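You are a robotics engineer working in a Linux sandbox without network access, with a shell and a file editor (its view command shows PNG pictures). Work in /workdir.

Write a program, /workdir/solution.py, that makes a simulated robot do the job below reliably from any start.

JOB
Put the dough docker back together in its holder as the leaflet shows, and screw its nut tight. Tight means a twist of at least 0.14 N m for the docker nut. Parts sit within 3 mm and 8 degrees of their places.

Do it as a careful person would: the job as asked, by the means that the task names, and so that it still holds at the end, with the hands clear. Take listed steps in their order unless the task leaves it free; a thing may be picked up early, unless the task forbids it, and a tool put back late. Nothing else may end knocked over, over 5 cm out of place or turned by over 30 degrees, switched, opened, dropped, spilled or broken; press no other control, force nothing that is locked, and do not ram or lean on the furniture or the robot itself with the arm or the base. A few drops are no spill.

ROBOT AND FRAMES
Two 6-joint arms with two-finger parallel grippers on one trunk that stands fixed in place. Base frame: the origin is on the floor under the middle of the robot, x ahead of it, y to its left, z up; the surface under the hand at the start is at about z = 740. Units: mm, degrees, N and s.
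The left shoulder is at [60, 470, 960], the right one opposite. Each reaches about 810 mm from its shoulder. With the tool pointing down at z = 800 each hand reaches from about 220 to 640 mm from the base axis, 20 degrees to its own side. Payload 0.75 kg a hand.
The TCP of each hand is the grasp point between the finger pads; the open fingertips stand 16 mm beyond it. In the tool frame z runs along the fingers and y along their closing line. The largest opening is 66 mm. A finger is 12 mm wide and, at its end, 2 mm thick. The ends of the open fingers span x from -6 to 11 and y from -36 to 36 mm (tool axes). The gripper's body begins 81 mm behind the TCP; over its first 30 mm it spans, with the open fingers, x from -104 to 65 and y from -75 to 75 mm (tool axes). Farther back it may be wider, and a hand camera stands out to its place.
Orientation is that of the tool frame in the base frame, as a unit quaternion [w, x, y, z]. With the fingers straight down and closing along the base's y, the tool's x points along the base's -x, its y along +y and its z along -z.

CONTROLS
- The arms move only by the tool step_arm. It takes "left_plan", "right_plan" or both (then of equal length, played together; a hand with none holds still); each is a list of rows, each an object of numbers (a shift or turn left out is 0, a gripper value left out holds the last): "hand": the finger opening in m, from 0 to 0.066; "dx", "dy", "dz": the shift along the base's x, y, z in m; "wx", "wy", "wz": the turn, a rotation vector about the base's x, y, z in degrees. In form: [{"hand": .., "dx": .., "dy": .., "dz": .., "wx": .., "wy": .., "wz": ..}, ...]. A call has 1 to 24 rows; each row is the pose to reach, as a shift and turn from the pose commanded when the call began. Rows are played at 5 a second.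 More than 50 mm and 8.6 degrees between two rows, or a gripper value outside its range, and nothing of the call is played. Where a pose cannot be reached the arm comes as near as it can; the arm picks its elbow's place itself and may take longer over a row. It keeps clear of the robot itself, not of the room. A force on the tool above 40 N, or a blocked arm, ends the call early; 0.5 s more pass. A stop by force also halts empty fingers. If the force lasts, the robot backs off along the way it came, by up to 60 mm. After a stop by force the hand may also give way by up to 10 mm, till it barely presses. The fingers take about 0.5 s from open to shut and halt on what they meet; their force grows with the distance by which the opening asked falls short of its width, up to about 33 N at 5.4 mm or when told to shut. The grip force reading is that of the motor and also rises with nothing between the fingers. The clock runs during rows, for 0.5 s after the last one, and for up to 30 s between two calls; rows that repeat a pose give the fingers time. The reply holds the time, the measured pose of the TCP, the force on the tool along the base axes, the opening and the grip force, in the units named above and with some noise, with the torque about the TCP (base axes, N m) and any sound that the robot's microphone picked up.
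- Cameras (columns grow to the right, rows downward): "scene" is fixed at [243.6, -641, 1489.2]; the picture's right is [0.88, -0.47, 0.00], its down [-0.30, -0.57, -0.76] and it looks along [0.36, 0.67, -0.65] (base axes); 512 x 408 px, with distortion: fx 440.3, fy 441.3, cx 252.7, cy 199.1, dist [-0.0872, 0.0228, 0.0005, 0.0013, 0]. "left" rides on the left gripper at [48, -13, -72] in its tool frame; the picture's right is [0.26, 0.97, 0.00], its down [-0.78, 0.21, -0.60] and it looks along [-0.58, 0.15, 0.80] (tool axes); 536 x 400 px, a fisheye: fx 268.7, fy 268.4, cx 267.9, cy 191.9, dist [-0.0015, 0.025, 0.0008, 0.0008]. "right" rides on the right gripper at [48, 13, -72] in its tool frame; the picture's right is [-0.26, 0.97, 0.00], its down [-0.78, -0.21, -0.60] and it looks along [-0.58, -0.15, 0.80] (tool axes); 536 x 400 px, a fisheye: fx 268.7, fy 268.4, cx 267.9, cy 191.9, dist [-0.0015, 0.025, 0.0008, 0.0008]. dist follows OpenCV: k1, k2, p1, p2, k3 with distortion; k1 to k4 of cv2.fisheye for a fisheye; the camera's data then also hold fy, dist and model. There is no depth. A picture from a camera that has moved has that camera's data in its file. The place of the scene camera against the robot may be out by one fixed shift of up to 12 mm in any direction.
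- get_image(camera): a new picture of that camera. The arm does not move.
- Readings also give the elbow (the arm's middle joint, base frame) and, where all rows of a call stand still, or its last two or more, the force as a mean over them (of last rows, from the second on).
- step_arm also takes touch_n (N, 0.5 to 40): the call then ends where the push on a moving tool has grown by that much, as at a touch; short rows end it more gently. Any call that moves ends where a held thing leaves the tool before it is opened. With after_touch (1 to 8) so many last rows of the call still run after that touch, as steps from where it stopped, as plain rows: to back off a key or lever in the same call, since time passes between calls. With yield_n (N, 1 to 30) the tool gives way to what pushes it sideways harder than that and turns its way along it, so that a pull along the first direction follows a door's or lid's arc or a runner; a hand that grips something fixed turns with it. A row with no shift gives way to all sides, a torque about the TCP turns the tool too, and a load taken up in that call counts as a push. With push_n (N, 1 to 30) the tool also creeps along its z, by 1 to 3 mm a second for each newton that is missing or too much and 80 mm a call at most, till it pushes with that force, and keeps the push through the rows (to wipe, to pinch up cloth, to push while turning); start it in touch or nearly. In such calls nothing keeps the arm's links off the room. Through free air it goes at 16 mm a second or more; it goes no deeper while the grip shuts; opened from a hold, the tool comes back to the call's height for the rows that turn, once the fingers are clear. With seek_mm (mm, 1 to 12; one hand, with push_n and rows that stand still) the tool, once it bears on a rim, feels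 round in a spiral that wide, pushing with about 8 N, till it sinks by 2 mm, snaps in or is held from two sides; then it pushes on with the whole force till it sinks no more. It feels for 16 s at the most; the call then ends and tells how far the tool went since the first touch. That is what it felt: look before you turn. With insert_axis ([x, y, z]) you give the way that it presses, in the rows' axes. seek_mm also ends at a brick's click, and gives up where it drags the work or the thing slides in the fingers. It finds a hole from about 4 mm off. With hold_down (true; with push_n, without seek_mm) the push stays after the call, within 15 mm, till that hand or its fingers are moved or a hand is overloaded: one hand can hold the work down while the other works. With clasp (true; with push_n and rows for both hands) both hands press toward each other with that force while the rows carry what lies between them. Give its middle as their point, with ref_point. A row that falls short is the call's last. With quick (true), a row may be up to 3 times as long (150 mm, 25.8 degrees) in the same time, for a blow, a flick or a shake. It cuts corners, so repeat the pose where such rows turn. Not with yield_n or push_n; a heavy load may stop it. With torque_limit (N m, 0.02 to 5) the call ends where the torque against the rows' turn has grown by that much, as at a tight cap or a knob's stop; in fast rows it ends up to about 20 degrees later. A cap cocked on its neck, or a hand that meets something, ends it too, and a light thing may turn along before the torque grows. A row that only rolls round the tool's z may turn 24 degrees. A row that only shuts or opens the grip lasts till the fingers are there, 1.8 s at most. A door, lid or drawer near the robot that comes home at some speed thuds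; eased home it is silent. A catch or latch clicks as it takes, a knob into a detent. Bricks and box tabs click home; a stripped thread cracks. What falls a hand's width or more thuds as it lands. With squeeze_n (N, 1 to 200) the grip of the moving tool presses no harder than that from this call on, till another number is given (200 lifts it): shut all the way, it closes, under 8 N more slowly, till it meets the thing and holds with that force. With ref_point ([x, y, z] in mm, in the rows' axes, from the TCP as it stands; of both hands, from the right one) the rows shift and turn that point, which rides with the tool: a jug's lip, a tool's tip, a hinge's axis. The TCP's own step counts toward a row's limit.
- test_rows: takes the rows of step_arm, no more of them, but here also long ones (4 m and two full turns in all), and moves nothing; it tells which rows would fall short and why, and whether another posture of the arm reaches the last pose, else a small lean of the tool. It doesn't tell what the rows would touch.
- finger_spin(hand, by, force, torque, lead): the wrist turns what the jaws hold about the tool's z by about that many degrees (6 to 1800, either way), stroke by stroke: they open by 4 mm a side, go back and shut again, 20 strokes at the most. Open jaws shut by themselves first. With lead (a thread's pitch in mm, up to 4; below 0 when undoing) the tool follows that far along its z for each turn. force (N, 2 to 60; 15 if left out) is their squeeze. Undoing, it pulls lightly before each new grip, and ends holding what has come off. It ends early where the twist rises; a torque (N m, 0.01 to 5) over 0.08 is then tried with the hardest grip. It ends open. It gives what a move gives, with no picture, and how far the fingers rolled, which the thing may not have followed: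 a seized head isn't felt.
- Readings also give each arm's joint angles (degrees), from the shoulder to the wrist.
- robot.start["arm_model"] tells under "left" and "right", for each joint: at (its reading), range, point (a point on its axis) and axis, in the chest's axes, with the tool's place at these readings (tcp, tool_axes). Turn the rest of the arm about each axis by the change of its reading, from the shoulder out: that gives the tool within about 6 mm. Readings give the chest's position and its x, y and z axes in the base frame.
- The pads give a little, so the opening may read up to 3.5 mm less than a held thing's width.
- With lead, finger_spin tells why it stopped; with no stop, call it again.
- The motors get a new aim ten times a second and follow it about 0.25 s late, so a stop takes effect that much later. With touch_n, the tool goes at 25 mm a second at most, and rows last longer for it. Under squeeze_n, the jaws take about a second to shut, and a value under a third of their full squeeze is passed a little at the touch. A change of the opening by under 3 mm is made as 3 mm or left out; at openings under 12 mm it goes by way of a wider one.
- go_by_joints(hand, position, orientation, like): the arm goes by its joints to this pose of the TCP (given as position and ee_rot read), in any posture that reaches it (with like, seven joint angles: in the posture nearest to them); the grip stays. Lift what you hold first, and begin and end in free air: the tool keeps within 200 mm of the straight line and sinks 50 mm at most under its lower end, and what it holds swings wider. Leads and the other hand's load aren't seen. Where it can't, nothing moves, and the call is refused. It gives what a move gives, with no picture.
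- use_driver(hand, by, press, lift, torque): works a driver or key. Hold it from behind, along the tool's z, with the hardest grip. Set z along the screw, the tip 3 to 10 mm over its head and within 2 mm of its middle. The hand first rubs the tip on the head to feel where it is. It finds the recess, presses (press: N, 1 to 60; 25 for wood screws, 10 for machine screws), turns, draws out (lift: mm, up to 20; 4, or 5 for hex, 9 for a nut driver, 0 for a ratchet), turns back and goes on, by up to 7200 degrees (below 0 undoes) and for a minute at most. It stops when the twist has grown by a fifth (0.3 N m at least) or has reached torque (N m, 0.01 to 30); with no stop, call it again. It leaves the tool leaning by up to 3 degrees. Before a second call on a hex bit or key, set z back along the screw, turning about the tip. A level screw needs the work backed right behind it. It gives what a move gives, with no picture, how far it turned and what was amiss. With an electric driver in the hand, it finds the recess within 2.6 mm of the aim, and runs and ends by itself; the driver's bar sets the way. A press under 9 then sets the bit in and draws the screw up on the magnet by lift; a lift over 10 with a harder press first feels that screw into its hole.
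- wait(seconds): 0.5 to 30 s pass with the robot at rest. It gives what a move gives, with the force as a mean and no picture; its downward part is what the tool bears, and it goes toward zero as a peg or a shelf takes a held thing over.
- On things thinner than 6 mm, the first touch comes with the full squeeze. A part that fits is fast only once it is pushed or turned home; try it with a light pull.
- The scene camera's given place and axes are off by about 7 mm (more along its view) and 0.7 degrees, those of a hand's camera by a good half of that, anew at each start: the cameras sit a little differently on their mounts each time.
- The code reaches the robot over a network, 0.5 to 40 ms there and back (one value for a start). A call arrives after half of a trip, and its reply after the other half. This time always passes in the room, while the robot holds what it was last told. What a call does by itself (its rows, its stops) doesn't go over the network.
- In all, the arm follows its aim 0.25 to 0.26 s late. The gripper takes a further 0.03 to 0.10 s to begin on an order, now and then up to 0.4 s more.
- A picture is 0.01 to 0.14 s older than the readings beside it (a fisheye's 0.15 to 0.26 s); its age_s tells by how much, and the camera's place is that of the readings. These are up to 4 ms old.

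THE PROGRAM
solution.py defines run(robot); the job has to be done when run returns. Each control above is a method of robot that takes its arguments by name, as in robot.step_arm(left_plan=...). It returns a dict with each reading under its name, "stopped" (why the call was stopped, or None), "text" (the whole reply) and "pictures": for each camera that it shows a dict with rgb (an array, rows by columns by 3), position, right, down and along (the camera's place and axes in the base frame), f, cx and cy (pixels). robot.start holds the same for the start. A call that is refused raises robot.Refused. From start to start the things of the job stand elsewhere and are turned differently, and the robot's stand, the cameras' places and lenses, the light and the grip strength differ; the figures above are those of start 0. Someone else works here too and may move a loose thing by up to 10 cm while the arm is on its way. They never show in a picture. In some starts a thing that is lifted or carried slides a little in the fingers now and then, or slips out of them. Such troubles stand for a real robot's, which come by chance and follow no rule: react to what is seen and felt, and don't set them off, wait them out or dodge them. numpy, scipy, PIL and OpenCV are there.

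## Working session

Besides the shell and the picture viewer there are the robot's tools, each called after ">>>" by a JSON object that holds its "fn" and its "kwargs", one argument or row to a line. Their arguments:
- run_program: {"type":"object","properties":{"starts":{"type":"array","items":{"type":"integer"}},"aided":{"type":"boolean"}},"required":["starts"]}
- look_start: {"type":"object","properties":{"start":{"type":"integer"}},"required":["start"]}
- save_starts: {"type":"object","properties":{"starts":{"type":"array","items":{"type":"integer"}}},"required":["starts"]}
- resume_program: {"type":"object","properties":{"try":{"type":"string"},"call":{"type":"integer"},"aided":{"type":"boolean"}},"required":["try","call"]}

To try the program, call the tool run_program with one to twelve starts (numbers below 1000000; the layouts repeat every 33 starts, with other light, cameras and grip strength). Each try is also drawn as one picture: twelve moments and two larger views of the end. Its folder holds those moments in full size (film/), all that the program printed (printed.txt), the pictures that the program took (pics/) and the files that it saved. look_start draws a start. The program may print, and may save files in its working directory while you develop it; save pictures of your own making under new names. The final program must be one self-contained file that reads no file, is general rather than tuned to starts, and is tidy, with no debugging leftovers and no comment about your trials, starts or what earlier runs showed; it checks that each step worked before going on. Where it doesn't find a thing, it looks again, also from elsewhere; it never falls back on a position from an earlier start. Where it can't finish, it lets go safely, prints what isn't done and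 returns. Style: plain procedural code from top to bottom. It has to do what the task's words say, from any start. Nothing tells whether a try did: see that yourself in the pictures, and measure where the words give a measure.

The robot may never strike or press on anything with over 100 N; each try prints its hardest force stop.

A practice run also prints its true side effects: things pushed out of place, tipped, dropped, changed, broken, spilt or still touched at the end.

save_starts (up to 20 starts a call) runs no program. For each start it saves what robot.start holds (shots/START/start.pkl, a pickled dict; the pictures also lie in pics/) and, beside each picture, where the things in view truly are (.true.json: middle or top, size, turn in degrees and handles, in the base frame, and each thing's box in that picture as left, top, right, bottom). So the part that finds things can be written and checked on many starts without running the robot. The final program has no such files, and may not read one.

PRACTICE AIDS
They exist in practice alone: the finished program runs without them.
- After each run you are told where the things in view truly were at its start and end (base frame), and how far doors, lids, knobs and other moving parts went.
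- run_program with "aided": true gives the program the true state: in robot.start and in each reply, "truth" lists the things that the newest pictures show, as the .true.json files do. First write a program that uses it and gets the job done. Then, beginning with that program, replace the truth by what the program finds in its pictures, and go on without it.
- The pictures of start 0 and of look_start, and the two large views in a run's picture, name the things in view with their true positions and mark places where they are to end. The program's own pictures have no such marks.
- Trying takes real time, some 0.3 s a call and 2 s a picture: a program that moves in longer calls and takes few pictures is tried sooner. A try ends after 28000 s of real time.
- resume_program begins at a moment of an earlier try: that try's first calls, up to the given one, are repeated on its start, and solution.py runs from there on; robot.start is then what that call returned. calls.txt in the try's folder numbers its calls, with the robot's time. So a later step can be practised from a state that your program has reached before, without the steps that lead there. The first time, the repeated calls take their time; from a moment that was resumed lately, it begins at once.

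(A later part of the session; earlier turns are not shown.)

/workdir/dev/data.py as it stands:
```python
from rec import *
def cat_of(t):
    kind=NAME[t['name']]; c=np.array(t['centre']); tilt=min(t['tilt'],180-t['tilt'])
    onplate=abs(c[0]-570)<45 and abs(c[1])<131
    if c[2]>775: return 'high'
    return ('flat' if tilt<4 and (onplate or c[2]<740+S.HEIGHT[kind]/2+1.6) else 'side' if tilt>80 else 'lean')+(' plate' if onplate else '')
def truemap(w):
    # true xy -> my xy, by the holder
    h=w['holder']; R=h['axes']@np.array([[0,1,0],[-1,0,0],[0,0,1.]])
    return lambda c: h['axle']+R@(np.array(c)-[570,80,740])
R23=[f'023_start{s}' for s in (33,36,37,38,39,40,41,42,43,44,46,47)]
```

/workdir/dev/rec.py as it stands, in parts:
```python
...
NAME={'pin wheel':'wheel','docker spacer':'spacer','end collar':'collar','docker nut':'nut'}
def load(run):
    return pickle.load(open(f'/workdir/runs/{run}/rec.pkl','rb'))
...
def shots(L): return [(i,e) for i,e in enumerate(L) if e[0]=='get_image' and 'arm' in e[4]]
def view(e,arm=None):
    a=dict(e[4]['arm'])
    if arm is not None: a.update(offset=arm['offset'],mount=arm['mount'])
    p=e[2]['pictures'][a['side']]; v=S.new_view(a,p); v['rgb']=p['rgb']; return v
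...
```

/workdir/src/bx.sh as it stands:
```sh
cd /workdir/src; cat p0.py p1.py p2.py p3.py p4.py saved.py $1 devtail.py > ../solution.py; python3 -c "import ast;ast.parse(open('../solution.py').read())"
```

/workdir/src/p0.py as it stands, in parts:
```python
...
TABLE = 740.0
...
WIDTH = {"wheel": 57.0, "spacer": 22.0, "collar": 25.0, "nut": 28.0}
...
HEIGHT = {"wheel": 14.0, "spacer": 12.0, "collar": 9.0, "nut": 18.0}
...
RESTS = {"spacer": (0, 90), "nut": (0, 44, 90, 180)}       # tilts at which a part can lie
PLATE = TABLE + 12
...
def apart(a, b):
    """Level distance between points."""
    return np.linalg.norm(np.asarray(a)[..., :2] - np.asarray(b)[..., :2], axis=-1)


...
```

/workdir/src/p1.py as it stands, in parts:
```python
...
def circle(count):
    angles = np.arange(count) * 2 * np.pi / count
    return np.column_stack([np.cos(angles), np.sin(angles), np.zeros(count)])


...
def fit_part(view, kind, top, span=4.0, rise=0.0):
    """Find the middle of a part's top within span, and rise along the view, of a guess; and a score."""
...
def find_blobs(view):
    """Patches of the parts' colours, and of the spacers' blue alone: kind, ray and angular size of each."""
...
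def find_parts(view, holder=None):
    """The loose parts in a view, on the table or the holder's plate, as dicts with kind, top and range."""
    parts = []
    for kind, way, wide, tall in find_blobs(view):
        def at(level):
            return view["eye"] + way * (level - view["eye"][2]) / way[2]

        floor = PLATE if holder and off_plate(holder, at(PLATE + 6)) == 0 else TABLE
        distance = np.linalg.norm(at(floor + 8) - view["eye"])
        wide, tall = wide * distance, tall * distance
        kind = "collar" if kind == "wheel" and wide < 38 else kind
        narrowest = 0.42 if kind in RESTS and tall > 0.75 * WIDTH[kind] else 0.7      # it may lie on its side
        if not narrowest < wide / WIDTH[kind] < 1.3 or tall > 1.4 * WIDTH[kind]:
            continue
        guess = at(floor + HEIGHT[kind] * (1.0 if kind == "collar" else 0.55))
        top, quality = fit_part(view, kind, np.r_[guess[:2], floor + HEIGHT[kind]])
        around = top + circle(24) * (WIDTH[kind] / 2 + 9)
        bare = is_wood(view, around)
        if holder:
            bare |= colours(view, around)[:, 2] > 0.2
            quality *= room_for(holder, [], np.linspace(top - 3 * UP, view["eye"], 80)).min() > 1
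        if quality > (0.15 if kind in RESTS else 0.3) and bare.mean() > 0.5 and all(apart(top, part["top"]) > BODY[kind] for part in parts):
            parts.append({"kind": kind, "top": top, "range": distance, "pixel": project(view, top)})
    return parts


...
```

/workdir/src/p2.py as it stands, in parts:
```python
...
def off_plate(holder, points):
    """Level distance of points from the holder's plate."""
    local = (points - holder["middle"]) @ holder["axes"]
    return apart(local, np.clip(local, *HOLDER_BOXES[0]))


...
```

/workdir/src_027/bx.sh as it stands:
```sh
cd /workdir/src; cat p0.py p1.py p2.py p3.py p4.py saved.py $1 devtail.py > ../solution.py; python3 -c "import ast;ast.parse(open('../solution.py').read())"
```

View /workdir/pics/a.png

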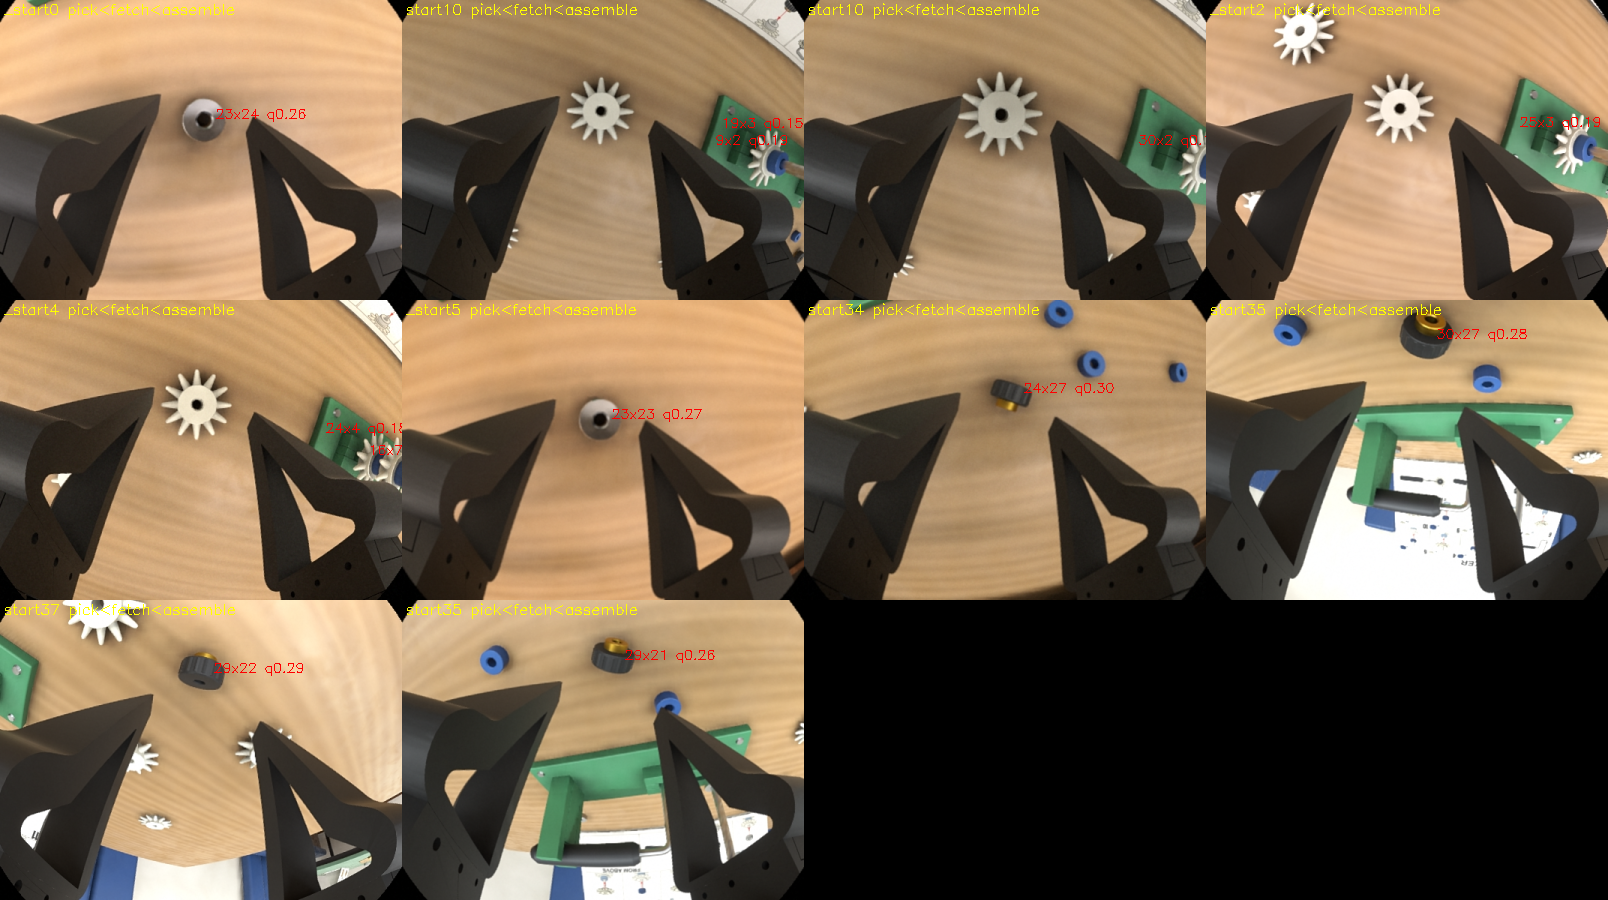

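```bash
cd /workdir && sed -i 's/if quality > (0.15 if kind in RESTS else 0.3) and/if quality > 0.3 and/' src/p1.py && sh src/bx.sh xright.py && cat > dev/an53.py <<'E'
from data import *
from multiprocessing import Pool
import os
def one(run):
    st,L,D=load(run); m=truemap(D['world']); out=[]
    for k,(i,e) in enumerate(shots(L)):
        if any(x in e[3] for x in('get_bearings','line_up','tighten')): continue
        T=[t for t in e[2]['truth'] if NAME.get(t['name']) in('nut','collar') and t['centre'][2]<760]
        if not T: continue
        v=view(e)
        for kind,way,wide,tall in S.find_blobs(v):
            if kind=='spacer': continue
            at=lambda z: v['eye']+way*(z-v['eye'][2])/way[2]; r=np.linalg.norm(at(748)-v['eye'])
            if not 12<wide*r<38: continue
            t=min(T,key=lambda t:S.apart(m(t['centre']),at(749)))
            if S.apart(m(t['centre']),at(749))>14: continue
            qn=S.fit_part(v,'nut',np.r_[at(750)[:2],758])[1]; qc=S.fit_part(v,'collar',np.r_[at(749)[:2],749])[1]
            out.append((NAME[t['name']],t['tilt']>10,kind,r,qn,qc,wide*r,tall*r))
    return out
with Pool(2) as p: R=sum(p.map(one,[r for r in sorted(os.listdir('runs')) if r[:3] in('021','027','028') and r not in('021_start12','027_start45')],1),[])
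np.set_printoptions(precision=2)
for true,tl in(('collar',False),('nut',False),('nut',True)):
  for kind in('nut','wheel'):
    for lo,hi in((0,180),(180,330),(330,900)):
        x=np.array([r[3:] for r in R if r[:3]==(true,tl,kind) and lo<=r[3]<hi])
        if len(x): print(true,tl,'as',kind,lo,len(x),'qn',np.percentile(x[:,1],[0,50,100]),'qc-qn',np.percentile(x[:,2]-x[:,1],[0,5,50,95,100]),'wide',np.percentile(x[:,3],[0,50,100]).round())
E
python3 dev/an53.py
```

```text
collar False as nut 0 7 qn [0.26 0.27 0.29] qc-qn [0.21 0.22 0.26 0.28 0.29] wide [24. 24. 24.]
collar False as wheel 0 111 qn [0.08 0.23 0.31] qc-qn [0.23 0.26 0.33 0.44 0.5 ] wide [23. 25. 26.]
collar False as wheel 180 32 qn [0.12 0.19 0.45] qc-qn [0.18 0.19 0.34 0.4  0.44] wide [22. 25. 28.]
collar False as wheel 330 303 qn [0.17 0.24 0.4 ] qc-qn [0.04 0.17 0.28 0.34 0.35] wide [12. 23. 25.]
nut False as nut 0 186 qn [0.34 0.54 0.62] qc-qn [-0.37 -0.33 -0.25 -0.15 -0.05] wide [26. 29. 30.]
nut False as nut 180 39 qn [0.39 0.47 0.57] qc-qn [-0.21 -0.19 -0.15 -0.06  0.  ] wide [25. 27. 29.]
nut False as nut 330 320 qn [0.3  0.45 0.53] qc-qn [-0.11 -0.08 -0.    0.06  0.19] wide [22. 24. 29.]
nut True as nut 0 207 qn [0.21 0.32 0.57] qc-qn [-0.18 -0.15  0.02  0.13  0.15] wide [16. 28. 32.]
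nut True as nut 180 14 qn [0.32 0.5  0.61] qc-qn [-0.12 -0.11  0.02  0.12  0.14] wide [14. 26. 29.]
nut True as nut 330 4 qn [0.33 0.36 0.5 ] qc-qn [-0.07 -0.05  0.1   0.21  0.22] wide [19. 25. 27.]
```

```bash
cd /workdir && python3 - <<'E'
def between(f,a,b,new):
    s=open('src/'+f).read(); i=s.index(a); j=s.index(b,i); open('src/'+f,'w').write(s[:i]+new+s[j:])
between('p1.py','''        floor = PLATE if holder''','''        around = top + circle(24)''','''        def fit(kind):
            guess = at(floor + HEIGHT[kind] * (1.0 if kind == "collar" else 0.55))
            return fit_part(view, kind, np.r_[guess[:2], floor + HEIGHT[kind]])

        floor = PLATE if holder and off_plate(holder, at(PLATE + 6)) == 0 else TABLE
        distance = np.linalg.norm(at(floor + 8) - view["eye"])
        wide, tall = wide * distance, tall * distance
        mirroring = kind == "nut" and distance < 250 and fit("collar")[1] > fit("nut")[1] + 0.18
        kind = "collar" if mirroring or (kind == "wheel" and wide < 38) else kind       # it mirrors the dark hand
        narrowest = 0.42 if kind in RESTS and tall > 0.75 * WIDTH[kind] else 0.7        # it may lie on its side
        if not narrowest < wide / WIDTH[kind] < 1.3 or tall > 1.4 * WIDTH[kind]:
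            continue
        top, quality = fit(kind)
''')
E
sh src/bx.sh xright.py; python3 dev/an38.py $(ls runs | grep -E "^02[157]" | grep -v "027_start45\|021_start12") | grep "^FP" | head -20
```

```text
FP 025_start48 P26 collar [390.  46. 749.] d14 r137
```

>>> {"fn": "run_program", "kwargs": {
  "starts": [33,34,35,36,37,38,39,40,41,42,43,44],
  "aided": true
}}

```text
start 33: the program ran to its end; ended at 538 s after 286 calls; force stops 0; side effects: none; picture: runs/029_start33/film.png
truly, at the start (base frame, mm): pin wheel middle [366.0, 165.0, 747.0], turned -92.0 degrees; docker spacer middle [481.0, -79.0, 746.0], turned -116.0 degrees; pin wheel middle [455.0, 217.0, 747.0], turned -82.0 degrees; docker spacer middle [428.0, -136.0, 746.0], turned -67.0 degrees; pin wheel middle [549.0, 232.0, 747.0], turned -68.0 degrees; docker spacer middle [490.0, -133.0, 746.0], turned -85.0 degrees; pin wheel middle [645.0, 244.0, 747.0], turned -49.0 degrees; docker spacer middle [416.0, -190.0, 746.0], turned -70.0 degrees; pin wheel middle [679.0, 387.0, 747.0], turned -16.0 degrees; end collar middle [635.0, -178.0, 744.0], turned -83.0 degrees; docker nut middle [518.0, -279.0, 749.0], turned -98.0 degrees; docker frame middle [570.0, -18.0, 836.0], turned -90.0 degrees
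truly, at the end (base frame, mm): pin wheel middle [366.0, 165.0, 747.0], turned -92.0 degrees; docker spacer middle [420.0, 21.0, 746.0], turned 155.0 degrees; pin wheel middle [455.0, 217.0, 747.0], turned -82.0 degrees; docker spacer middle [428.0, -136.0, 746.0], turned -67.0 degrees; pin wheel middle [549.0, 232.0, 747.0], turned -68.0 degrees; docker spacer middle [490.0, -133.0, 746.0], turned -85.0 degrees; pin wheel middle [645.0, 244.0, 747.0], turned -49.0 degrees; docker spacer middle [416.0, -190.0, 746.0], turned -70.0 degrees; pin wheel middle [679.0, 387.0, 747.0], turned -16.0 degrees; end collar middle [635.0, -178.0, 744.0], turned -83.0 degrees; docker nut middle [518.0, -279.0, 749.0], turned -98.0 degrees; docker frame middle [570.0, -18.0, 836.0], turned -90.0 degrees
The docker is assembled and its nut is tight.

start 34: the program ran to its end; ended at 537 s after 299 calls; force stops 0; side effects: none; picture: runs/029_start34/film.png
truly, at the start (base frame, mm): pin wheel middle [436.0, 218.0, 747.0], turned -81.0 degrees; docker spacer middle [442.0, -67.0, 746.0], turned -66.0 degrees; pin wheel middle [374.0, 322.0, 747.0], turned -63.0 degrees; docker spacer middle [487.0, -44.0, 746.0], turned -56.0 degrees; pin wheel middle [557.0, 259.0, 747.0], turned -61.0 degrees; docker spacer middle [435.0, -188.0, 746.0], turned -114.0 degrees; pin wheel middle [644.0, 243.0, 747.0], turned -44.0 degrees; docker spacer middle [673.0, -109.0, 746.0], turned -70.0 degrees; pin wheel middle [589.0, 405.0, 747.0], turned -46.0 degrees; end collar middle [663.0, -153.0, 744.0], turned -103.0 degrees; docker nut middle [602.0, -297.0, 749.0], turned -111.0 degrees; docker frame middle [570.0, -18.0, 836.0], turned -90.0 degrees
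truly, at the end (base frame, mm): pin wheel middle [436.0, 218.0, 747.0], turned -81.0 degrees; docker spacer middle [442.0, -67.0, 746.0], turned -66.0 degrees; pin wheel middle [374.0, 322.0, 747.0], turned -63.0 degrees; docker spacer middle [487.0, -44.0, 746.0], turned -56.0 degrees; pin wheel middle [557.0, 259.0, 747.0], turned -61.0 degrees; docker spacer middle [435.0, -188.0, 746.0], turned -114.0 degrees; pin wheel middle [644.0, 243.0, 747.0], turned -44.0 degrees; docker spacer middle [673.0, -109.0, 746.0], turned -70.0 degrees; pin wheel middle [589.0, 405.0, 747.0], turned -46.0 degrees; end collar middle [663.0, -153.0, 744.0], turned -103.0 degrees; docker nut middle [417.0, 15.0, 749.0], turned -8.0 degrees; docker frame middle [570.0, -18.0, 836.0], turned -90.0 degrees; leaflet middle [845.0, 104.0, 873.0], turned -80.0 degrees
The docker is assembled and its nut is tight.

start 35: the program ran to its end; ended at 555 s after 306 calls; force stops 0; side effects: none; picture: runs/029_start35/film.png
truly, at the start (base frame, mm): pin wheel middle [371.0, 203.0, 747.0], turned -121.0 degrees; docker spacer middle [479.0, 40.0, 746.0], turned -90.0 degrees; pin wheel middle [422.0, 340.0, 747.0], turned -98.0 degrees; docker spacer middle [395.0, -85.0, 746.0], turned -115.0 degrees; pin wheel middle [548.0, 234.0, 747.0], turned -84.0 degrees; docker spacer middle [487.0, -137.0, 746.0], turned -104.0 degrees; pin wheel middle [687.0, 231.0, 747.0], turned -67.0 degrees; docker spacer middle [633.0, -271.0, 746.0], turned -75.0 degrees; pin wheel middle [589.0, 332.0, 747.0], turned 3.0 degrees; end collar middle [686.0, -126.0, 744.0], turned -125.0 degrees; docker nut middle [457.0, -284.0, 749.0], turned -77.0 degrees; docker frame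 middle [570.0, -18.0, 836.0], turned -90.0 degrees
truly, at the end (base frame, mm): pin wheel middle [371.0, 203.0, 747.0], turned -121.0 degrees; docker spacer middle [479.0, 40.0, 746.0], turned -90.0 degrees; pin wheel middle [422.0, 340.0, 747.0], turned -98.0 degrees; docker spacer middle [395.0, -85.0, 746.0], turned -115.0 degrees; pin wheel middle [548.0, 234.0, 747.0], turned -84.0 degrees; docker spacer middle [487.0, -137.0, 746.0], turned -104.0 degrees; pin wheel middle [687.0, 231.0, 747.0], turned -67.0 degrees; docker spacer middle [633.0, -271.0, 746.0], turned -75.0 degrees; pin wheel middle [589.0, 332.0, 747.0], turned 3.0 degrees; end collar middle [686.0, -126.0, 744.0], turned -125.0 degrees; docker nut middle [401.0, 21.0, 749.0], turned 0.0 degrees; docker frame middle [570.0, -18.0, 836.0], turned -90.0 degrees
The docker is assembled and its nut is tight.

start 36: the program ran to its end; ended at 578 s after 310 calls; force stops 0; side effects: none; picture: runs/029_start36/film.png
truly, at the start (base frame, mm): pin wheel middle [444.0, 196.0, 747.0], turned -112.0 degrees; docker spacer middle [442.0, 11.0, 746.0], turned -102.0 degrees; pin wheel middle [355.0, 263.0, 747.0], turned -74.0 degrees; docker spacer middle [434.0, -35.0, 746.0], turned -58.0 degrees; pin wheel middle [568.0, 276.0, 747.0], turned -90.0 degrees; docker spacer middle [377.0, -103.0, 746.0], turned -83.0 degrees; pin wheel middle [583.0, 199.0, 747.0], turned -52.0 degrees; docker spacer middle [425.0, -131.0, 746.0], turned -75.0 degrees; pin wheel middle [649.0, 377.0, 747.0], turned -48.0 degrees; end collar middle [619.0, -181.0, 744.0], turned -116.0 degrees; docker nut middle [566.0, -341.0, 749.0], turned -104.0 degrees; docker frame middle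 [570.0, -18.0, 836.0], turned -90.0 degrees
truly, at the end (base frame, mm): pin wheel middle [444.0, 196.0, 747.0], turned -112.0 degrees; docker spacer middle [442.0, 11.0, 746.0], turned -102.0 degrees; pin wheel middle [355.0, 263.0, 747.0], turned -74.0 degrees; docker spacer middle [434.0, -35.0, 746.0], turned -58.0 degrees; pin wheel middle [568.0, 276.0, 747.0], turned -90.0 degrees; docker spacer middle [377.0, -103.0, 746.0], turned -83.0 degrees; pin wheel middle [583.0, 199.0, 747.0], turned -52.0 degrees; docker spacer middle [425.0, -131.0, 746.0], turned -75.0 degrees; pin wheel middle [649.0, 377.0, 747.0], turned -48.0 degrees; docker nut middle [366.0, 39.0, 749.0], turned -122.0 degrees; docker frame middle [570.0, -18.0, 836.0], turned -90.0 degrees; leaflet middle [847.0, 86.0, 873.0], turned -104.0 degrees
The docker is assembled and its nut is tight.

start 37: the program ran to its end; ended at 500 s after 275 calls; force stops 0; side effects: none; picture: runs/029_start37/film.png
truly, at the start (base frame, mm): pin wheel middle [451.0, 160.0, 747.0], turned -119.0 degrees; docker spacer middle [470.0, 36.0, 746.0], turned -59.0 degrees; pin wheel middle [461.0, 336.0, 747.0], turned -95.0 degrees; docker spacer middle [457.0, -166.0, 746.0], turned -100.0 degrees; pin wheel middle [559.0, 249.0, 747.0], turned -71.0 degrees; docker spacer middle [396.0, -145.0, 746.0], turned -70.0 degrees; pin wheel middle [647.0, 193.0, 747.0], turned -53.0 degrees; docker spacer middle [593.0, -239.0, 746.0], turned -113.0 degrees; pin wheel middle [685.0, 361.0, 747.0], turned -59.0 degrees; end collar middle [582.0, -179.0, 744.0], turned -91.0 degrees; docker nut middle [376.0, -233.0, 749.0], turned -101.0 degrees; docker frame middle [570.0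, -18.0, 836.0], turned -90.0 degrees
truly, at the end (base frame, mm): pin wheel middle [451.0, 160.0, 747.0], turned -119.0 degrees; docker spacer middle [414.0, 17.0, 746.0], turned -79.0 degrees; pin wheel middle [461.0, 336.0, 747.0], turned -95.0 degrees; docker spacer middle [457.0, -166.0, 746.0], turned -100.0 degrees; pin wheel middle [559.0, 249.0, 747.0], turned -71.0 degrees; docker spacer middle [396.0, -145.0, 746.0], turned -70.0 degrees; pin wheel middle [647.0, 193.0, 747.0], turned -53.0 degrees; docker spacer middle [593.0, -239.0, 746.0], turned -113.0 degrees; pin wheel middle [685.0, 361.0, 747.0], turned -59.0 degrees; end collar middle [582.0, -179.0, 744.0], turned -91.0 degrees; docker nut middle [376.0, -233.0, 749.0], turned -101.0 degrees; docker frame middle [570.0, -18.0, 836.0], turned -90.0 degrees
The docker is assembled and its nut is tight.

start 38: the program ran to its end; ended at 524 s after 303 calls; force stops 0; side effects: none; picture: runs/029_start38/film.png
truly, at the start (base frame, mm): pin wheel middle [379.0, 169.0, 747.0], turned -94.0 degrees; docker spacer middle [425.0, -61.0, 746.0], turned -94.0 degrees; pin wheel middle [426.0, 303.0, 747.0], turned -107.0 degrees; docker spacer middle [487.0, -90.0, 746.0], turned -84.0 degrees; pin wheel middle [525.0, 273.0, 747.0], turned -76.0 degrees; docker spacer middle [509.0, -270.0, 746.0], turned -99.0 degrees; pin wheel middle [620.0, 206.0, 747.0], turned -57.0 degrees; docker spacer middle [626.0, -199.0, 746.0], turned -97.0 degrees; pin wheel middle [555.0, 364.0, 747.0], turned 5.0 degrees; end collar middle [707.0, -217.0, 744.0], turned -103.0 degrees; docker nut middle [398.0, -285.0, 749.0], turned -110.0 degrees; docker frame middle [570.0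, -18.0, 836.0], turned -90.0 degrees
truly, at the end (base frame, mm): pin wheel middle [379.0, 169.0, 747.0], turned -94.0 degrees; docker spacer middle [415.0, 23.0, 746.0], turned -176.0 degrees; pin wheel middle [426.0, 303.0, 747.0], turned -107.0 degrees; docker spacer middle [487.0, -90.0, 746.0], turned -84.0 degrees; pin wheel middle [525.0, 273.0, 747.0], turned -76.0 degrees; docker spacer middle [509.0, -270.0, 746.0], turned -99.0 degrees; pin wheel middle [620.0, 206.0, 747.0], turned -57.0 degrees; docker spacer middle [626.0, -199.0, 746.0], turned -97.0 degrees; pin wheel middle [555.0, 364.0, 747.0], turned 5.0 degrees; end collar middle [707.0, -217.0, 744.0], turned -103.0 degrees; docker nut middle [398.0, -285.0, 749.0], turned -110.0 degrees; docker frame middle [570.0, -18.0, 836.0], turned -90.0 degrees; leaflet middle [838.0, 140.0, 873.0], turned -77.0 degrees
The docker is assembled and its nut is tight.

start 39: the program ran to its end; ended at 625 s after 336 calls; force stops 0; side effects: none; picture: runs/029_start39/film.png
truly, at the start (base frame, mm): pin wheel middle [431.0, 187.0, 747.0], turned -71.0 degrees; docker spacer middle [533.0, -182.0, 746.0], turned -96.0 degrees; pin wheel middle [463.0, 286.0, 747.0], turned -39.0 degrees; docker spacer middle [443.0, -97.0, 746.0], turned -55.0 degrees; pin wheel middle [558.0, 223.0, 747.0], turned -69.0 degrees; docker spacer middle [417.0, -196.0, 746.0], turned -88.0 degrees; pin wheel middle [652.0, 258.0, 747.0], turned -36.0 degrees; docker spacer middle [489.0, -194.0, 746.0], turned -72.0 degrees; pin wheel middle [694.0, 379.0, 747.0], turned 4.0 degrees; end collar middle [671.0, -201.0, 744.0], turned -117.0 degrees; docker nut middle [624.0, -320.0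, 749.0], turned -58.0 degrees; docker frame middle [570.0, -18.0, 836.0], turned -90.0 degrees
truly, at the end (base frame, mm): pin wheel middle [431.0, 187.0, 747.0], turned -71.0 degrees; docker spacer middle [533.0, -182.0, 746.0], turned -96.0 degrees; pin wheel middle [463.0, 286.0, 747.0], turned -39.0 degrees; docker spacer middle [443.0, -97.0, 746.0], turned -55.0 degrees; pin wheel middle [558.0, 223.0, 747.0], turned -69.0 degrees; docker spacer middle [417.0, -196.0, 746.0], turned -88.0 degrees; pin wheel middle [652.0, 258.0, 747.0], turned -36.0 degrees; docker spacer middle [489.0, -194.0, 746.0], turned -72.0 degrees; pin wheel middle [694.0, 379.0, 747.0], turned 4.0 degrees; end collar middle [671.0, -201.0, 744.0], turned -117.0 degrees; docker nut middle [413.0, 18.0, 749.0], turned 164.0 degrees; docker frame middle [570.0, -18.0, 836.0], turned -90.0 degrees; leaflet middle [832.0, 70.0, 873.0], turned -87.0 degrees
The docker is assembled and its nut is tight.

start 40: the program ran to its end; ended at 557 s after 302 calls; force stops 0; side effects: none; picture: runs/029_start40/film.png
truly, at the start (base frame, mm): pin wheel middle [396.0, 86.0, 747.0], turned -105.0 degrees; docker spacer middle [445.0, -54.0, 746.0], turned -66.0 degrees; pin wheel middle [442.0, 227.0, 747.0], turned -83.0 degrees; docker spacer middle [530.0, -166.0, 746.0], turned -117.0 degrees; pin wheel middle [551.0, 229.0, 747.0], turned -87.0 degrees; docker spacer middle [356.0, -111.0, 746.0], turned -59.0 degrees; pin wheel middle [674.0, 224.0, 747.0], turned -41.0 degrees; docker spacer middle [460.0, -133.0, 746.0], turned -55.0 degrees; pin wheel middle [550.0, 362.0, 747.0], turned -6.0 degrees; end collar middle [714.0, -196.0, 744.0],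 turned -67.0 degrees; docker nut middle [605.0, -332.0, 749.0], turned -86.0 degrees; docker frame middle [570.0, -18.0, 836.0], turned -90.0 degrees
truly, at the end (base frame, mm): pin wheel middle [396.0, 86.0, 747.0], turned -105.0 degrees; docker spacer middle [445.0, -54.0, 746.0], turned -66.0 degrees; pin wheel middle [442.0, 227.0, 747.0], turned -83.0 degrees; docker spacer middle [530.0, -166.0, 746.0], turned -117.0 degrees; pin wheel middle [551.0, 229.0, 747.0], turned -87.0 degrees; docker spacer middle [378.0, -11.0, 746.0], turned -108.0 degrees; pin wheel middle [674.0, 224.0, 747.0], turned -41.0 degrees; docker spacer middle [460.0, -133.0, 746.0], turned -55.0 degrees; pin wheel middle [550.0, 362.0, 747.0], turned -6.0 degrees; end collar middle [714.0, -196.0, 744.0], turned -67.0 degrees; docker nut middle [605.0, -332.0, 749.0], turned -86.0 degrees; docker frame middle [570.0, -18.0, 836.0], turned -90.0 degrees
The docker is assembled and its nut is tight.

start 41: the program ran to its end; ended at 575 s after 304 calls; force stops 0; side effects: none; picture: runs/029_start41/film.png
truly, at the start (base frame, mm): pin wheel middle [394.0, 153.0, 747.0], turned -81.0 degrees; docker spacer middle [572.0, -179.0, 746.0], turned -74.0 degrees; pin wheel middle [424.0, 351.0, 747.0], turned -98.0 degrees; docker spacer middle [479.0, -106.0, 746.0], turned -113.0 degrees; pin wheel middle [542.0, 266.0, 747.0], turned -86.0 degrees; docker spacer middle [460.0, -181.0, 746.0], turned -101.0 degrees; pin wheel middle [635.0, 255.0, 747.0], turned -47.0 degrees; docker spacer middle [432.0, -96.0, 746.0], turned -75.0 degrees; pin wheel middle [671.0, 389.0, 747.0], turned -34.0 degrees; end collar middle [643.0, -145.0, 744.0],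 turned -125.0 degrees; docker nut middle [525.0, -313.0, 749.0], turned -66.0 degrees; docker frame middle [570.0, -18.0, 836.0], turned -90.0 degrees
truly, at the end (base frame, mm): pin wheel middle [394.0, 153.0, 747.0], turned -81.0 degrees; docker spacer middle [572.0, -179.0, 746.0], turned -74.0 degrees; pin wheel middle [424.0, 351.0, 747.0], turned -98.0 degrees; docker spacer middle [479.0, -106.0, 746.0], turned -113.0 degrees; pin wheel middle [542.0, 266.0, 747.0], turned -86.0 degrees; docker spacer middle [460.0, -181.0, 746.0], turned -101.0 degrees; pin wheel middle [635.0, 255.0, 747.0], turned -47.0 degrees; docker spacer middle [419.0, 17.0, 746.0], turned -110.0 degrees; pin wheel middle [671.0, 389.0, 747.0], turned -34.0 degrees; end collar middle [643.0, -145.0, 744.0], turned -125.0 degrees; docker nut middle [525.0, -313.0, 749.0], turned -66.0 degrees; docker frame middle [570.0, -18.0, 836.0], turned -90.0 degrees
The docker is assembled and its nut is tight.

start 42: the program ran to its end; ended at 502 s after 271 calls; force stops 0; side effects: none; picture: runs/029_start42/film.png
truly, at the start (base frame, mm): pin wheel middle [476.0, 174.0, 747.0], turned -63.0 degrees; docker spacer middle [422.0, 10.0, 746.0], turned -82.0 degrees; pin wheel middle [358.0, 297.0, 747.0], turned -49.0 degrees; docker spacer middle [381.0, -71.0, 746.0], turned -107.0 degrees; pin wheel middle [474.0, 262.0, 747.0], turned -88.0 degrees; docker spacer middle [598.0, -232.0, 746.0], turned -99.0 degrees; pin wheel middle [579.0, 221.0, 747.0], turned -82.0 degrees; docker spacer middle [534.0, -177.0, 746.0], turned -109.0 degrees; pin wheel middle [683.0, 353.0, 747.0], turned -26.0 degrees; end collar middle [661.0, -202.0, 744.0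], turned -69.0 degrees; docker nut middle [380.0, -187.0, 749.0], turned -74.0 degrees; docker frame middle [570.0, -18.0, 836.0], turned -90.0 degrees
truly, at the end (base frame, mm): pin wheel middle [476.0, 174.0, 747.0], turned -63.0 degrees; docker spacer middle [422.0, 10.0, 746.0], turned -82.0 degrees; pin wheel middle [358.0, 297.0, 747.0], turned -49.0 degrees; docker spacer middle [429.0, 84.0, 746.0], turned -139.0 degrees; pin wheel middle [474.0, 262.0, 747.0], turned -88.0 degrees; docker spacer middle [598.0, -232.0, 746.0], turned -99.0 degrees; pin wheel middle [579.0, 221.0, 747.0], turned -82.0 degrees; docker spacer middle [534.0, -177.0, 746.0], turned -109.0 degrees; pin wheel middle [683.0, 353.0, 747.0], turned -26.0 degrees; end collar middle [661.0, -202.0, 744.0], turned -69.0 degrees; docker nut middle [380.0, -187.0, 749.0], turned -74.0 degrees; docker frame middle [570.0, -18.0, 836.0], turned -90.0 degrees
The docker is assembled and its nut is tight.

start 43: the program ran to its end; ended at 613 s after 347 calls; force stops 0; side effects: none; picture: runs/029_start43/film.png
truly, at the start (base frame, mm): pin wheel middle [424.0, 94.0, 747.0], turned -97.0 degrees; docker spacer middle [450.0, -32.0, 746.0], turned -77.0 degrees; pin wheel middle [351.0, 231.0, 747.0], turned -57.0 degrees; docker spacer middle [392.0, -102.0, 746.0], turned -98.0 degrees; pin wheel middle [450.0, 237.0, 747.0], turned -81.0 degrees; docker spacer middle [353.0, -148.0, 746.0], turned -77.0 degrees; pin wheel middle [555.0, 242.0, 747.0], turned -42.0 degrees; docker spacer middle [469.0, -190.0, 746.0], turned -75.0 degrees; pin wheel middle [728.0, 319.0, 747.0], turned -70.0 degrees; end collar middle [593.0, -174.0, 744.0], turned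 -119.0 degrees; docker nut middle [421.0, -262.0, 749.0], turned -72.0 degrees; docker frame middle [570.0, -18.0, 836.0], turned -90.0 degrees
truly, at the end (base frame, mm): pin wheel middle [422.0, 92.0, 747.0], turned -104.0 degrees; docker spacer middle [450.0, -32.0, 746.0], turned -77.0 degrees; pin wheel middle [351.0, 231.0, 747.0], turned -57.0 degrees; docker spacer middle [392.0, -102.0, 746.0], turned -98.0 degrees; pin wheel middle [450.0, 237.0, 747.0], turned -81.0 degrees; docker spacer middle [353.0, -148.0, 746.0], turned -77.0 degrees; pin wheel middle [555.0, 242.0, 747.0], turned -42.0 degrees; docker spacer middle [469.0, -190.0, 746.0], turned -75.0 degrees; pin wheel middle [728.0, 319.0, 747.0], turned -70.0 degrees; end collar middle [593.0, -174.0, 744.0], turned -119.0 degrees; docker nut middle [458.0, 112.0, 749.0], turned -171.0 degrees; docker frame middle [570.0, -18.0, 836.0], turned -90.0 degrees; leaflet middle [816.0, 15.0, 873.0], turned -86.0 degrees
Not done: lost

start 44: the program ran to its end; ended at 570 s after 307 calls; force stops 0; side effects: none; picture: runs/029_start44/film.png
truly, at the start (base frame, mm): pin wheel middle [422.0, 120.0, 747.0], turned -77.0 degrees; docker spacer middle [476.0, -11.0, 746.0], turned -86.0 degrees; pin wheel middle [398.0, 218.0, 747.0], turned -43.0 degrees; docker spacer middle [406.0, -25.0, 746.0], turned -73.0 degrees; pin wheel middle [495.0, 236.0, 747.0], turned -83.0 degrees; docker spacer middle [522.0, -271.0, 746.0], turned -70.0 degrees; pin wheel middle [590.0, 230.0, 747.0], turned -87.0 degrees; docker spacer middle [428.0, -227.0, 746.0], turned -125.0 degrees; pin wheel middle [608.0, 341.0, 747.0], turned -65.0 degrees; end collar middle [544.0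, -173.0, 744.0], turned -67.0 degrees; docker nut middle [465.0, -309.0, 749.0], turned -95.0 degrees; docker frame middle [570.0, -18.0, 836.0], turned -90.0 degrees
truly, at the end (base frame, mm): pin wheel middle [422.0, 120.0, 747.0], turned -77.0 degrees; docker spacer middle [476.0, -11.0, 746.0], turned -86.0 degrees; pin wheel middle [398.0, 218.0, 747.0], turned -43.0 degrees; docker spacer middle [402.0, 18.0, 746.0], turned 132.0 degrees; pin wheel middle [495.0, 236.0, 747.0], turned -83.0 degrees; docker spacer middle [522.0, -271.0, 746.0], turned -70.0 degrees; pin wheel middle [590.0, 230.0, 747.0], turned -87.0 degrees; docker spacer middle [428.0, -227.0, 746.0], turned -125.0 degrees; pin wheel middle [608.0, 341.0, 747.0], turned -65.0 degrees; end collar middle [544.0, -173.0, 744.0], turned -67.0 degrees; docker nut middle [465.0, -309.0, 749.0], turned -95.0 degrees; docker frame middle [570.0, -18.0, 836.0], turned -90.0 degrees
The docker is assembled and its nut is tight.
```

```bash
cd /workdir && cat > dev/cases.py <<'E'
from rec import *
for run in sys.argv[1:]:
    st,L,D=load(run); kind=D['cases'][0][0]
    first={tuple(t['centre']) for e in L[:30] for t in e[2].get('truth',[])}
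    def state(T): 
        c=[t for t in T if NAME.get(t['name'])==kind and (kind=='nut' or tuple(t['centre']) not in first)]
        return 't%d'%c[0]['tilt'] if c else '?'
    tm=lambda i:max(e[2].get('time',0) for e in L[:i])
    print(run[-2:],kind,' | '.join('%s>%s %s %ds%s%s'%(state(c[2]),state(c[6]),'ok' if c[4] else 'LOST',tm(c[5])-tm(c[1]),' search'*any('search' in e[3] for e in L[c[1]:c[5]]),' drag'*any('drag' in e[3] for e in L[c[1]:c[5]])) for c in D['cases']),'maxF %.0f'%max(np.linalg.norm(e[2].get(s+'_wrist_force',0)) for e in L for s in('left','right')))
E
python3 dev/cases.py $(ls runs | grep ^029); python3 dev/right.py 029_start43 | tail -22; python3 dev/right.py 029_start39 | tail -28
```

```text
33 spacer t0>t1 ok 15s | t180>t180 ok 34s drag | t0>t0 ok 15s | t180>t180 ok 15s | t90>t180 ok 64s | t0>t0 ok 14s | t180>t180 ok 18s | t0>t1 ok 16s | t180>t180 ok 15s | t90>t0 ok 60s maxF 9
34 nut t180>t1 ok 120s | t180>t0 ok 120s | t180>t0 ok 116s maxF 9
35 nut t0>t1 ok 16s | t42>t0 ok 96s search | t42>t1 ok 94s search | t42>t0 ok 61s | t42>t0 ok 63s maxF 8
36 nut t180>t1 ok 126s | t0>t0 ok 18s | t180>t0 ok 136s drag | t42>t1 ok 102s drag maxF 8
37 spacer t90>t0 ok 57s | t180>t180 ok 17s | t0>t0 ok 16s | t90>t180 ok 68s | t0>t0 ok 16s | t180>t179 ok 48s search | t90>t180 ok 63s maxF 7
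38 spacer t180>t180 ok 45s search | t0>t0 ok 16s | t90>t179 ok 95s search | t0>t1 ok 16s | t180>t180 ok 14s | t180>t179 ok 14s | t0>t0 ok 14s | t180>t180 ok 13s | t90>t180 ok 62s maxF 9
39 nut t180>t0 ok 164s search | t0>t0 ok 16s | t90>t1 ok 72s | t0>t1 ok 17s | t180>t1 ok 118s maxF 7
40 spacer t180>t180 ok 64s | t90>t180 ok 63s | t90>t179 ok 58s | t0>t0 ok 14s | t180>t180 ok 14s | t90>t180 ok 56s | t0>t0 ok 57s maxF 7
41 spacer t180>t180 ok 17s | t0>t0 ok 15s | t180>t180 ok 16s | t90>t180 ok 67s | t0>t0 ok 14s | t90>t0 ok 66s | t180>t180 ok 15s | t0>t1 ok 15s | t90>t1 ok 68s maxF 6
42 spacer t180>t180 ok 16s | t90>t179 ok 69s | t90>t0 ok 69s | t90>t1 ok 64s | t180>t180 ok 14s | t180>t180 ok 15s | t0>t0 ok 14s | t180>t180 ok 15s maxF 6
43 nut t0>t0 ok 18s | t180>t0 ok 127s | t0>t0 ok 18s | t90>t1 ok 88s drag | t180>t180 LOST 117s search maxF 8
44 spacer t90>t1 ok 69s | t180>t180 ok 18s | t0>t0 ok 14s | t90>t0 ok 65s | t90>t0 ok 68s | t180>t180 ok 15s | t0>t0 ok 16s | t90>t0 ok 60s maxF 9
== 029_start43 nut [True, True, True, True, False]
 P32 (460,34,749)t0 y148
92 t159 l pick P33 P34 gap27.0[h-38 l25] (459,33,749)t0 y148 P35 (462,34,790)t0 y148
105 t180 l test rel[h-47 l-49] (506,106,749)t180 y132 P36
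111 t199 l pick P37
115 t206 l pick P39 P40 gap26.3[h1 l-34] (506,109,749)t180 y133
127 t229 l set_down STOP133( the force on the tool) rel[h-30 l41] (382,2,754)t90 y-120 P41
137 t248 l pick P42
142 t259 r pick P44 P45 gap27.7[h-8 l-7] (383,3,754)t90 y-119
156 t285 r set_down STOP162( the force on the tool) rel[h30 l-40] (364,8,749)t0 y-127 P46
167 t307 l pick P47
171 t309 l pick P49 P50 gap26.6[h-31 l24] (363,8,749)t0 y-128 P51 (363,8,791)t0 y-128
183 t329 l test rel[h12 l-44] (488,32,749)t0 y84 P52
189 t347 l pick P53 P54 gap26.6[h-22 l24] (488,31,749)t0 y84 P55 (488,30,789)t0 y84
202 t368 l test rel[h-58 l-45] (479,-10,754)t90 y-169 P56
209 t385 r pick P57
214 t402 l drag P59
222 t419 r pick P61 (478,11,749)t0 y-138 P62 gap26.6[h56 l-18] (479,10,749)t0 y-139
232 t434 r set_down rel[h36 l-17] (377,8,749)t0 y-156 P63
241 t454 l pick P64 P65 gap26.6[h-29 l24] (377,9,749)t1 y-157 P66 (377,8,791)t1 y-157
253 t473 l test rel[h61 l-49] (458,112,749)t180 y-171 P67
260 t494 r search P110
77 t150 r search (357,58,749)t180 y-13
99 t182 l pick P34
103 t190 l pick P36 P37 gap26.9[h-106 l-40] (356,59,749)t180 y-13
117 t222 l set_down STOP126( the force on the tool) rel[h-26 l42] (420,15,754)t90 y-118 P38
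130 t244 l pick P39
134 t251 l pick P41 P42 gap26.2[h-22 l-9] (421,16,754)t90 y-118
145 t270 l set_down STOP151( the force on the tool) rel[h-26 l-42] (401,23,749)t0 y-131 P43
155 t289 l pick P44
160 t295 l pick P46 P47 gap26.2[h-20 l26] (401,22,749)t0 y-131 P48 (402,23,791)t0 y-131
171 t313 l test rel[h-35 l-43] (438,9,749)t0 y35 P49
177 t329 l pick P50 P51 gap26.9[h-18 l25] (438,7,750)t0 y35 P52 (438,8,793)t0 y35
188 t347 l test rel[h-103 l-43] (441,-33,754)t90 y152 P53
194 t360 l pick P54
199 t370 r pick P56 P57 gap26.6[h60 l-32] (441,-32,754)t90 y152
210 t389 r set_down STOP216( the force on the tool) rel[h26 l42] (412,19,749)t0 y-25 P58
222 t416 l pick P59 P60 gap26.9[h-18 l25] (411,21,749)t0 y-26 P61 (411,17,794)t1 y-26
233 t434 l test rel[h38 l-48] (442,57,749)t0 y-149 P62
239 t454 l pick P63 P64 gap26.2[h-15 l26] (441,55,749)t1 y-150 P65 (441,57,792)t1 y-150
251 t474 l test rel[h41 l-56] (435,86,749)t180 y173 P66
257 t492 l pick P67
261 t500 l pick P69 P70 gap26.9[h-5 l-41] (436,88,749)t179 y174
274 t523 l set_down rel[h-26 l43] (418,11,754)t90 y-118 P71
284 t543 l pick P72
288 t551 l pick P74 P75 gap26.2[h-22 l-9] (417,10,754)t89 y-124
299 t570 l set_down STOP305( the force on the tool) rel[h-25 l-42] (400,23,749)t0 y169 P76
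309 t589 l pick P77
314 t594 l pick P79 P80 gap26.6[h-19 l26] (401,24,749)t0 y169 P81 (399,23,794)t1 y168
326 t610 l set_down rel[h-24 l25] (413,18,749)t0 y164 P82
```

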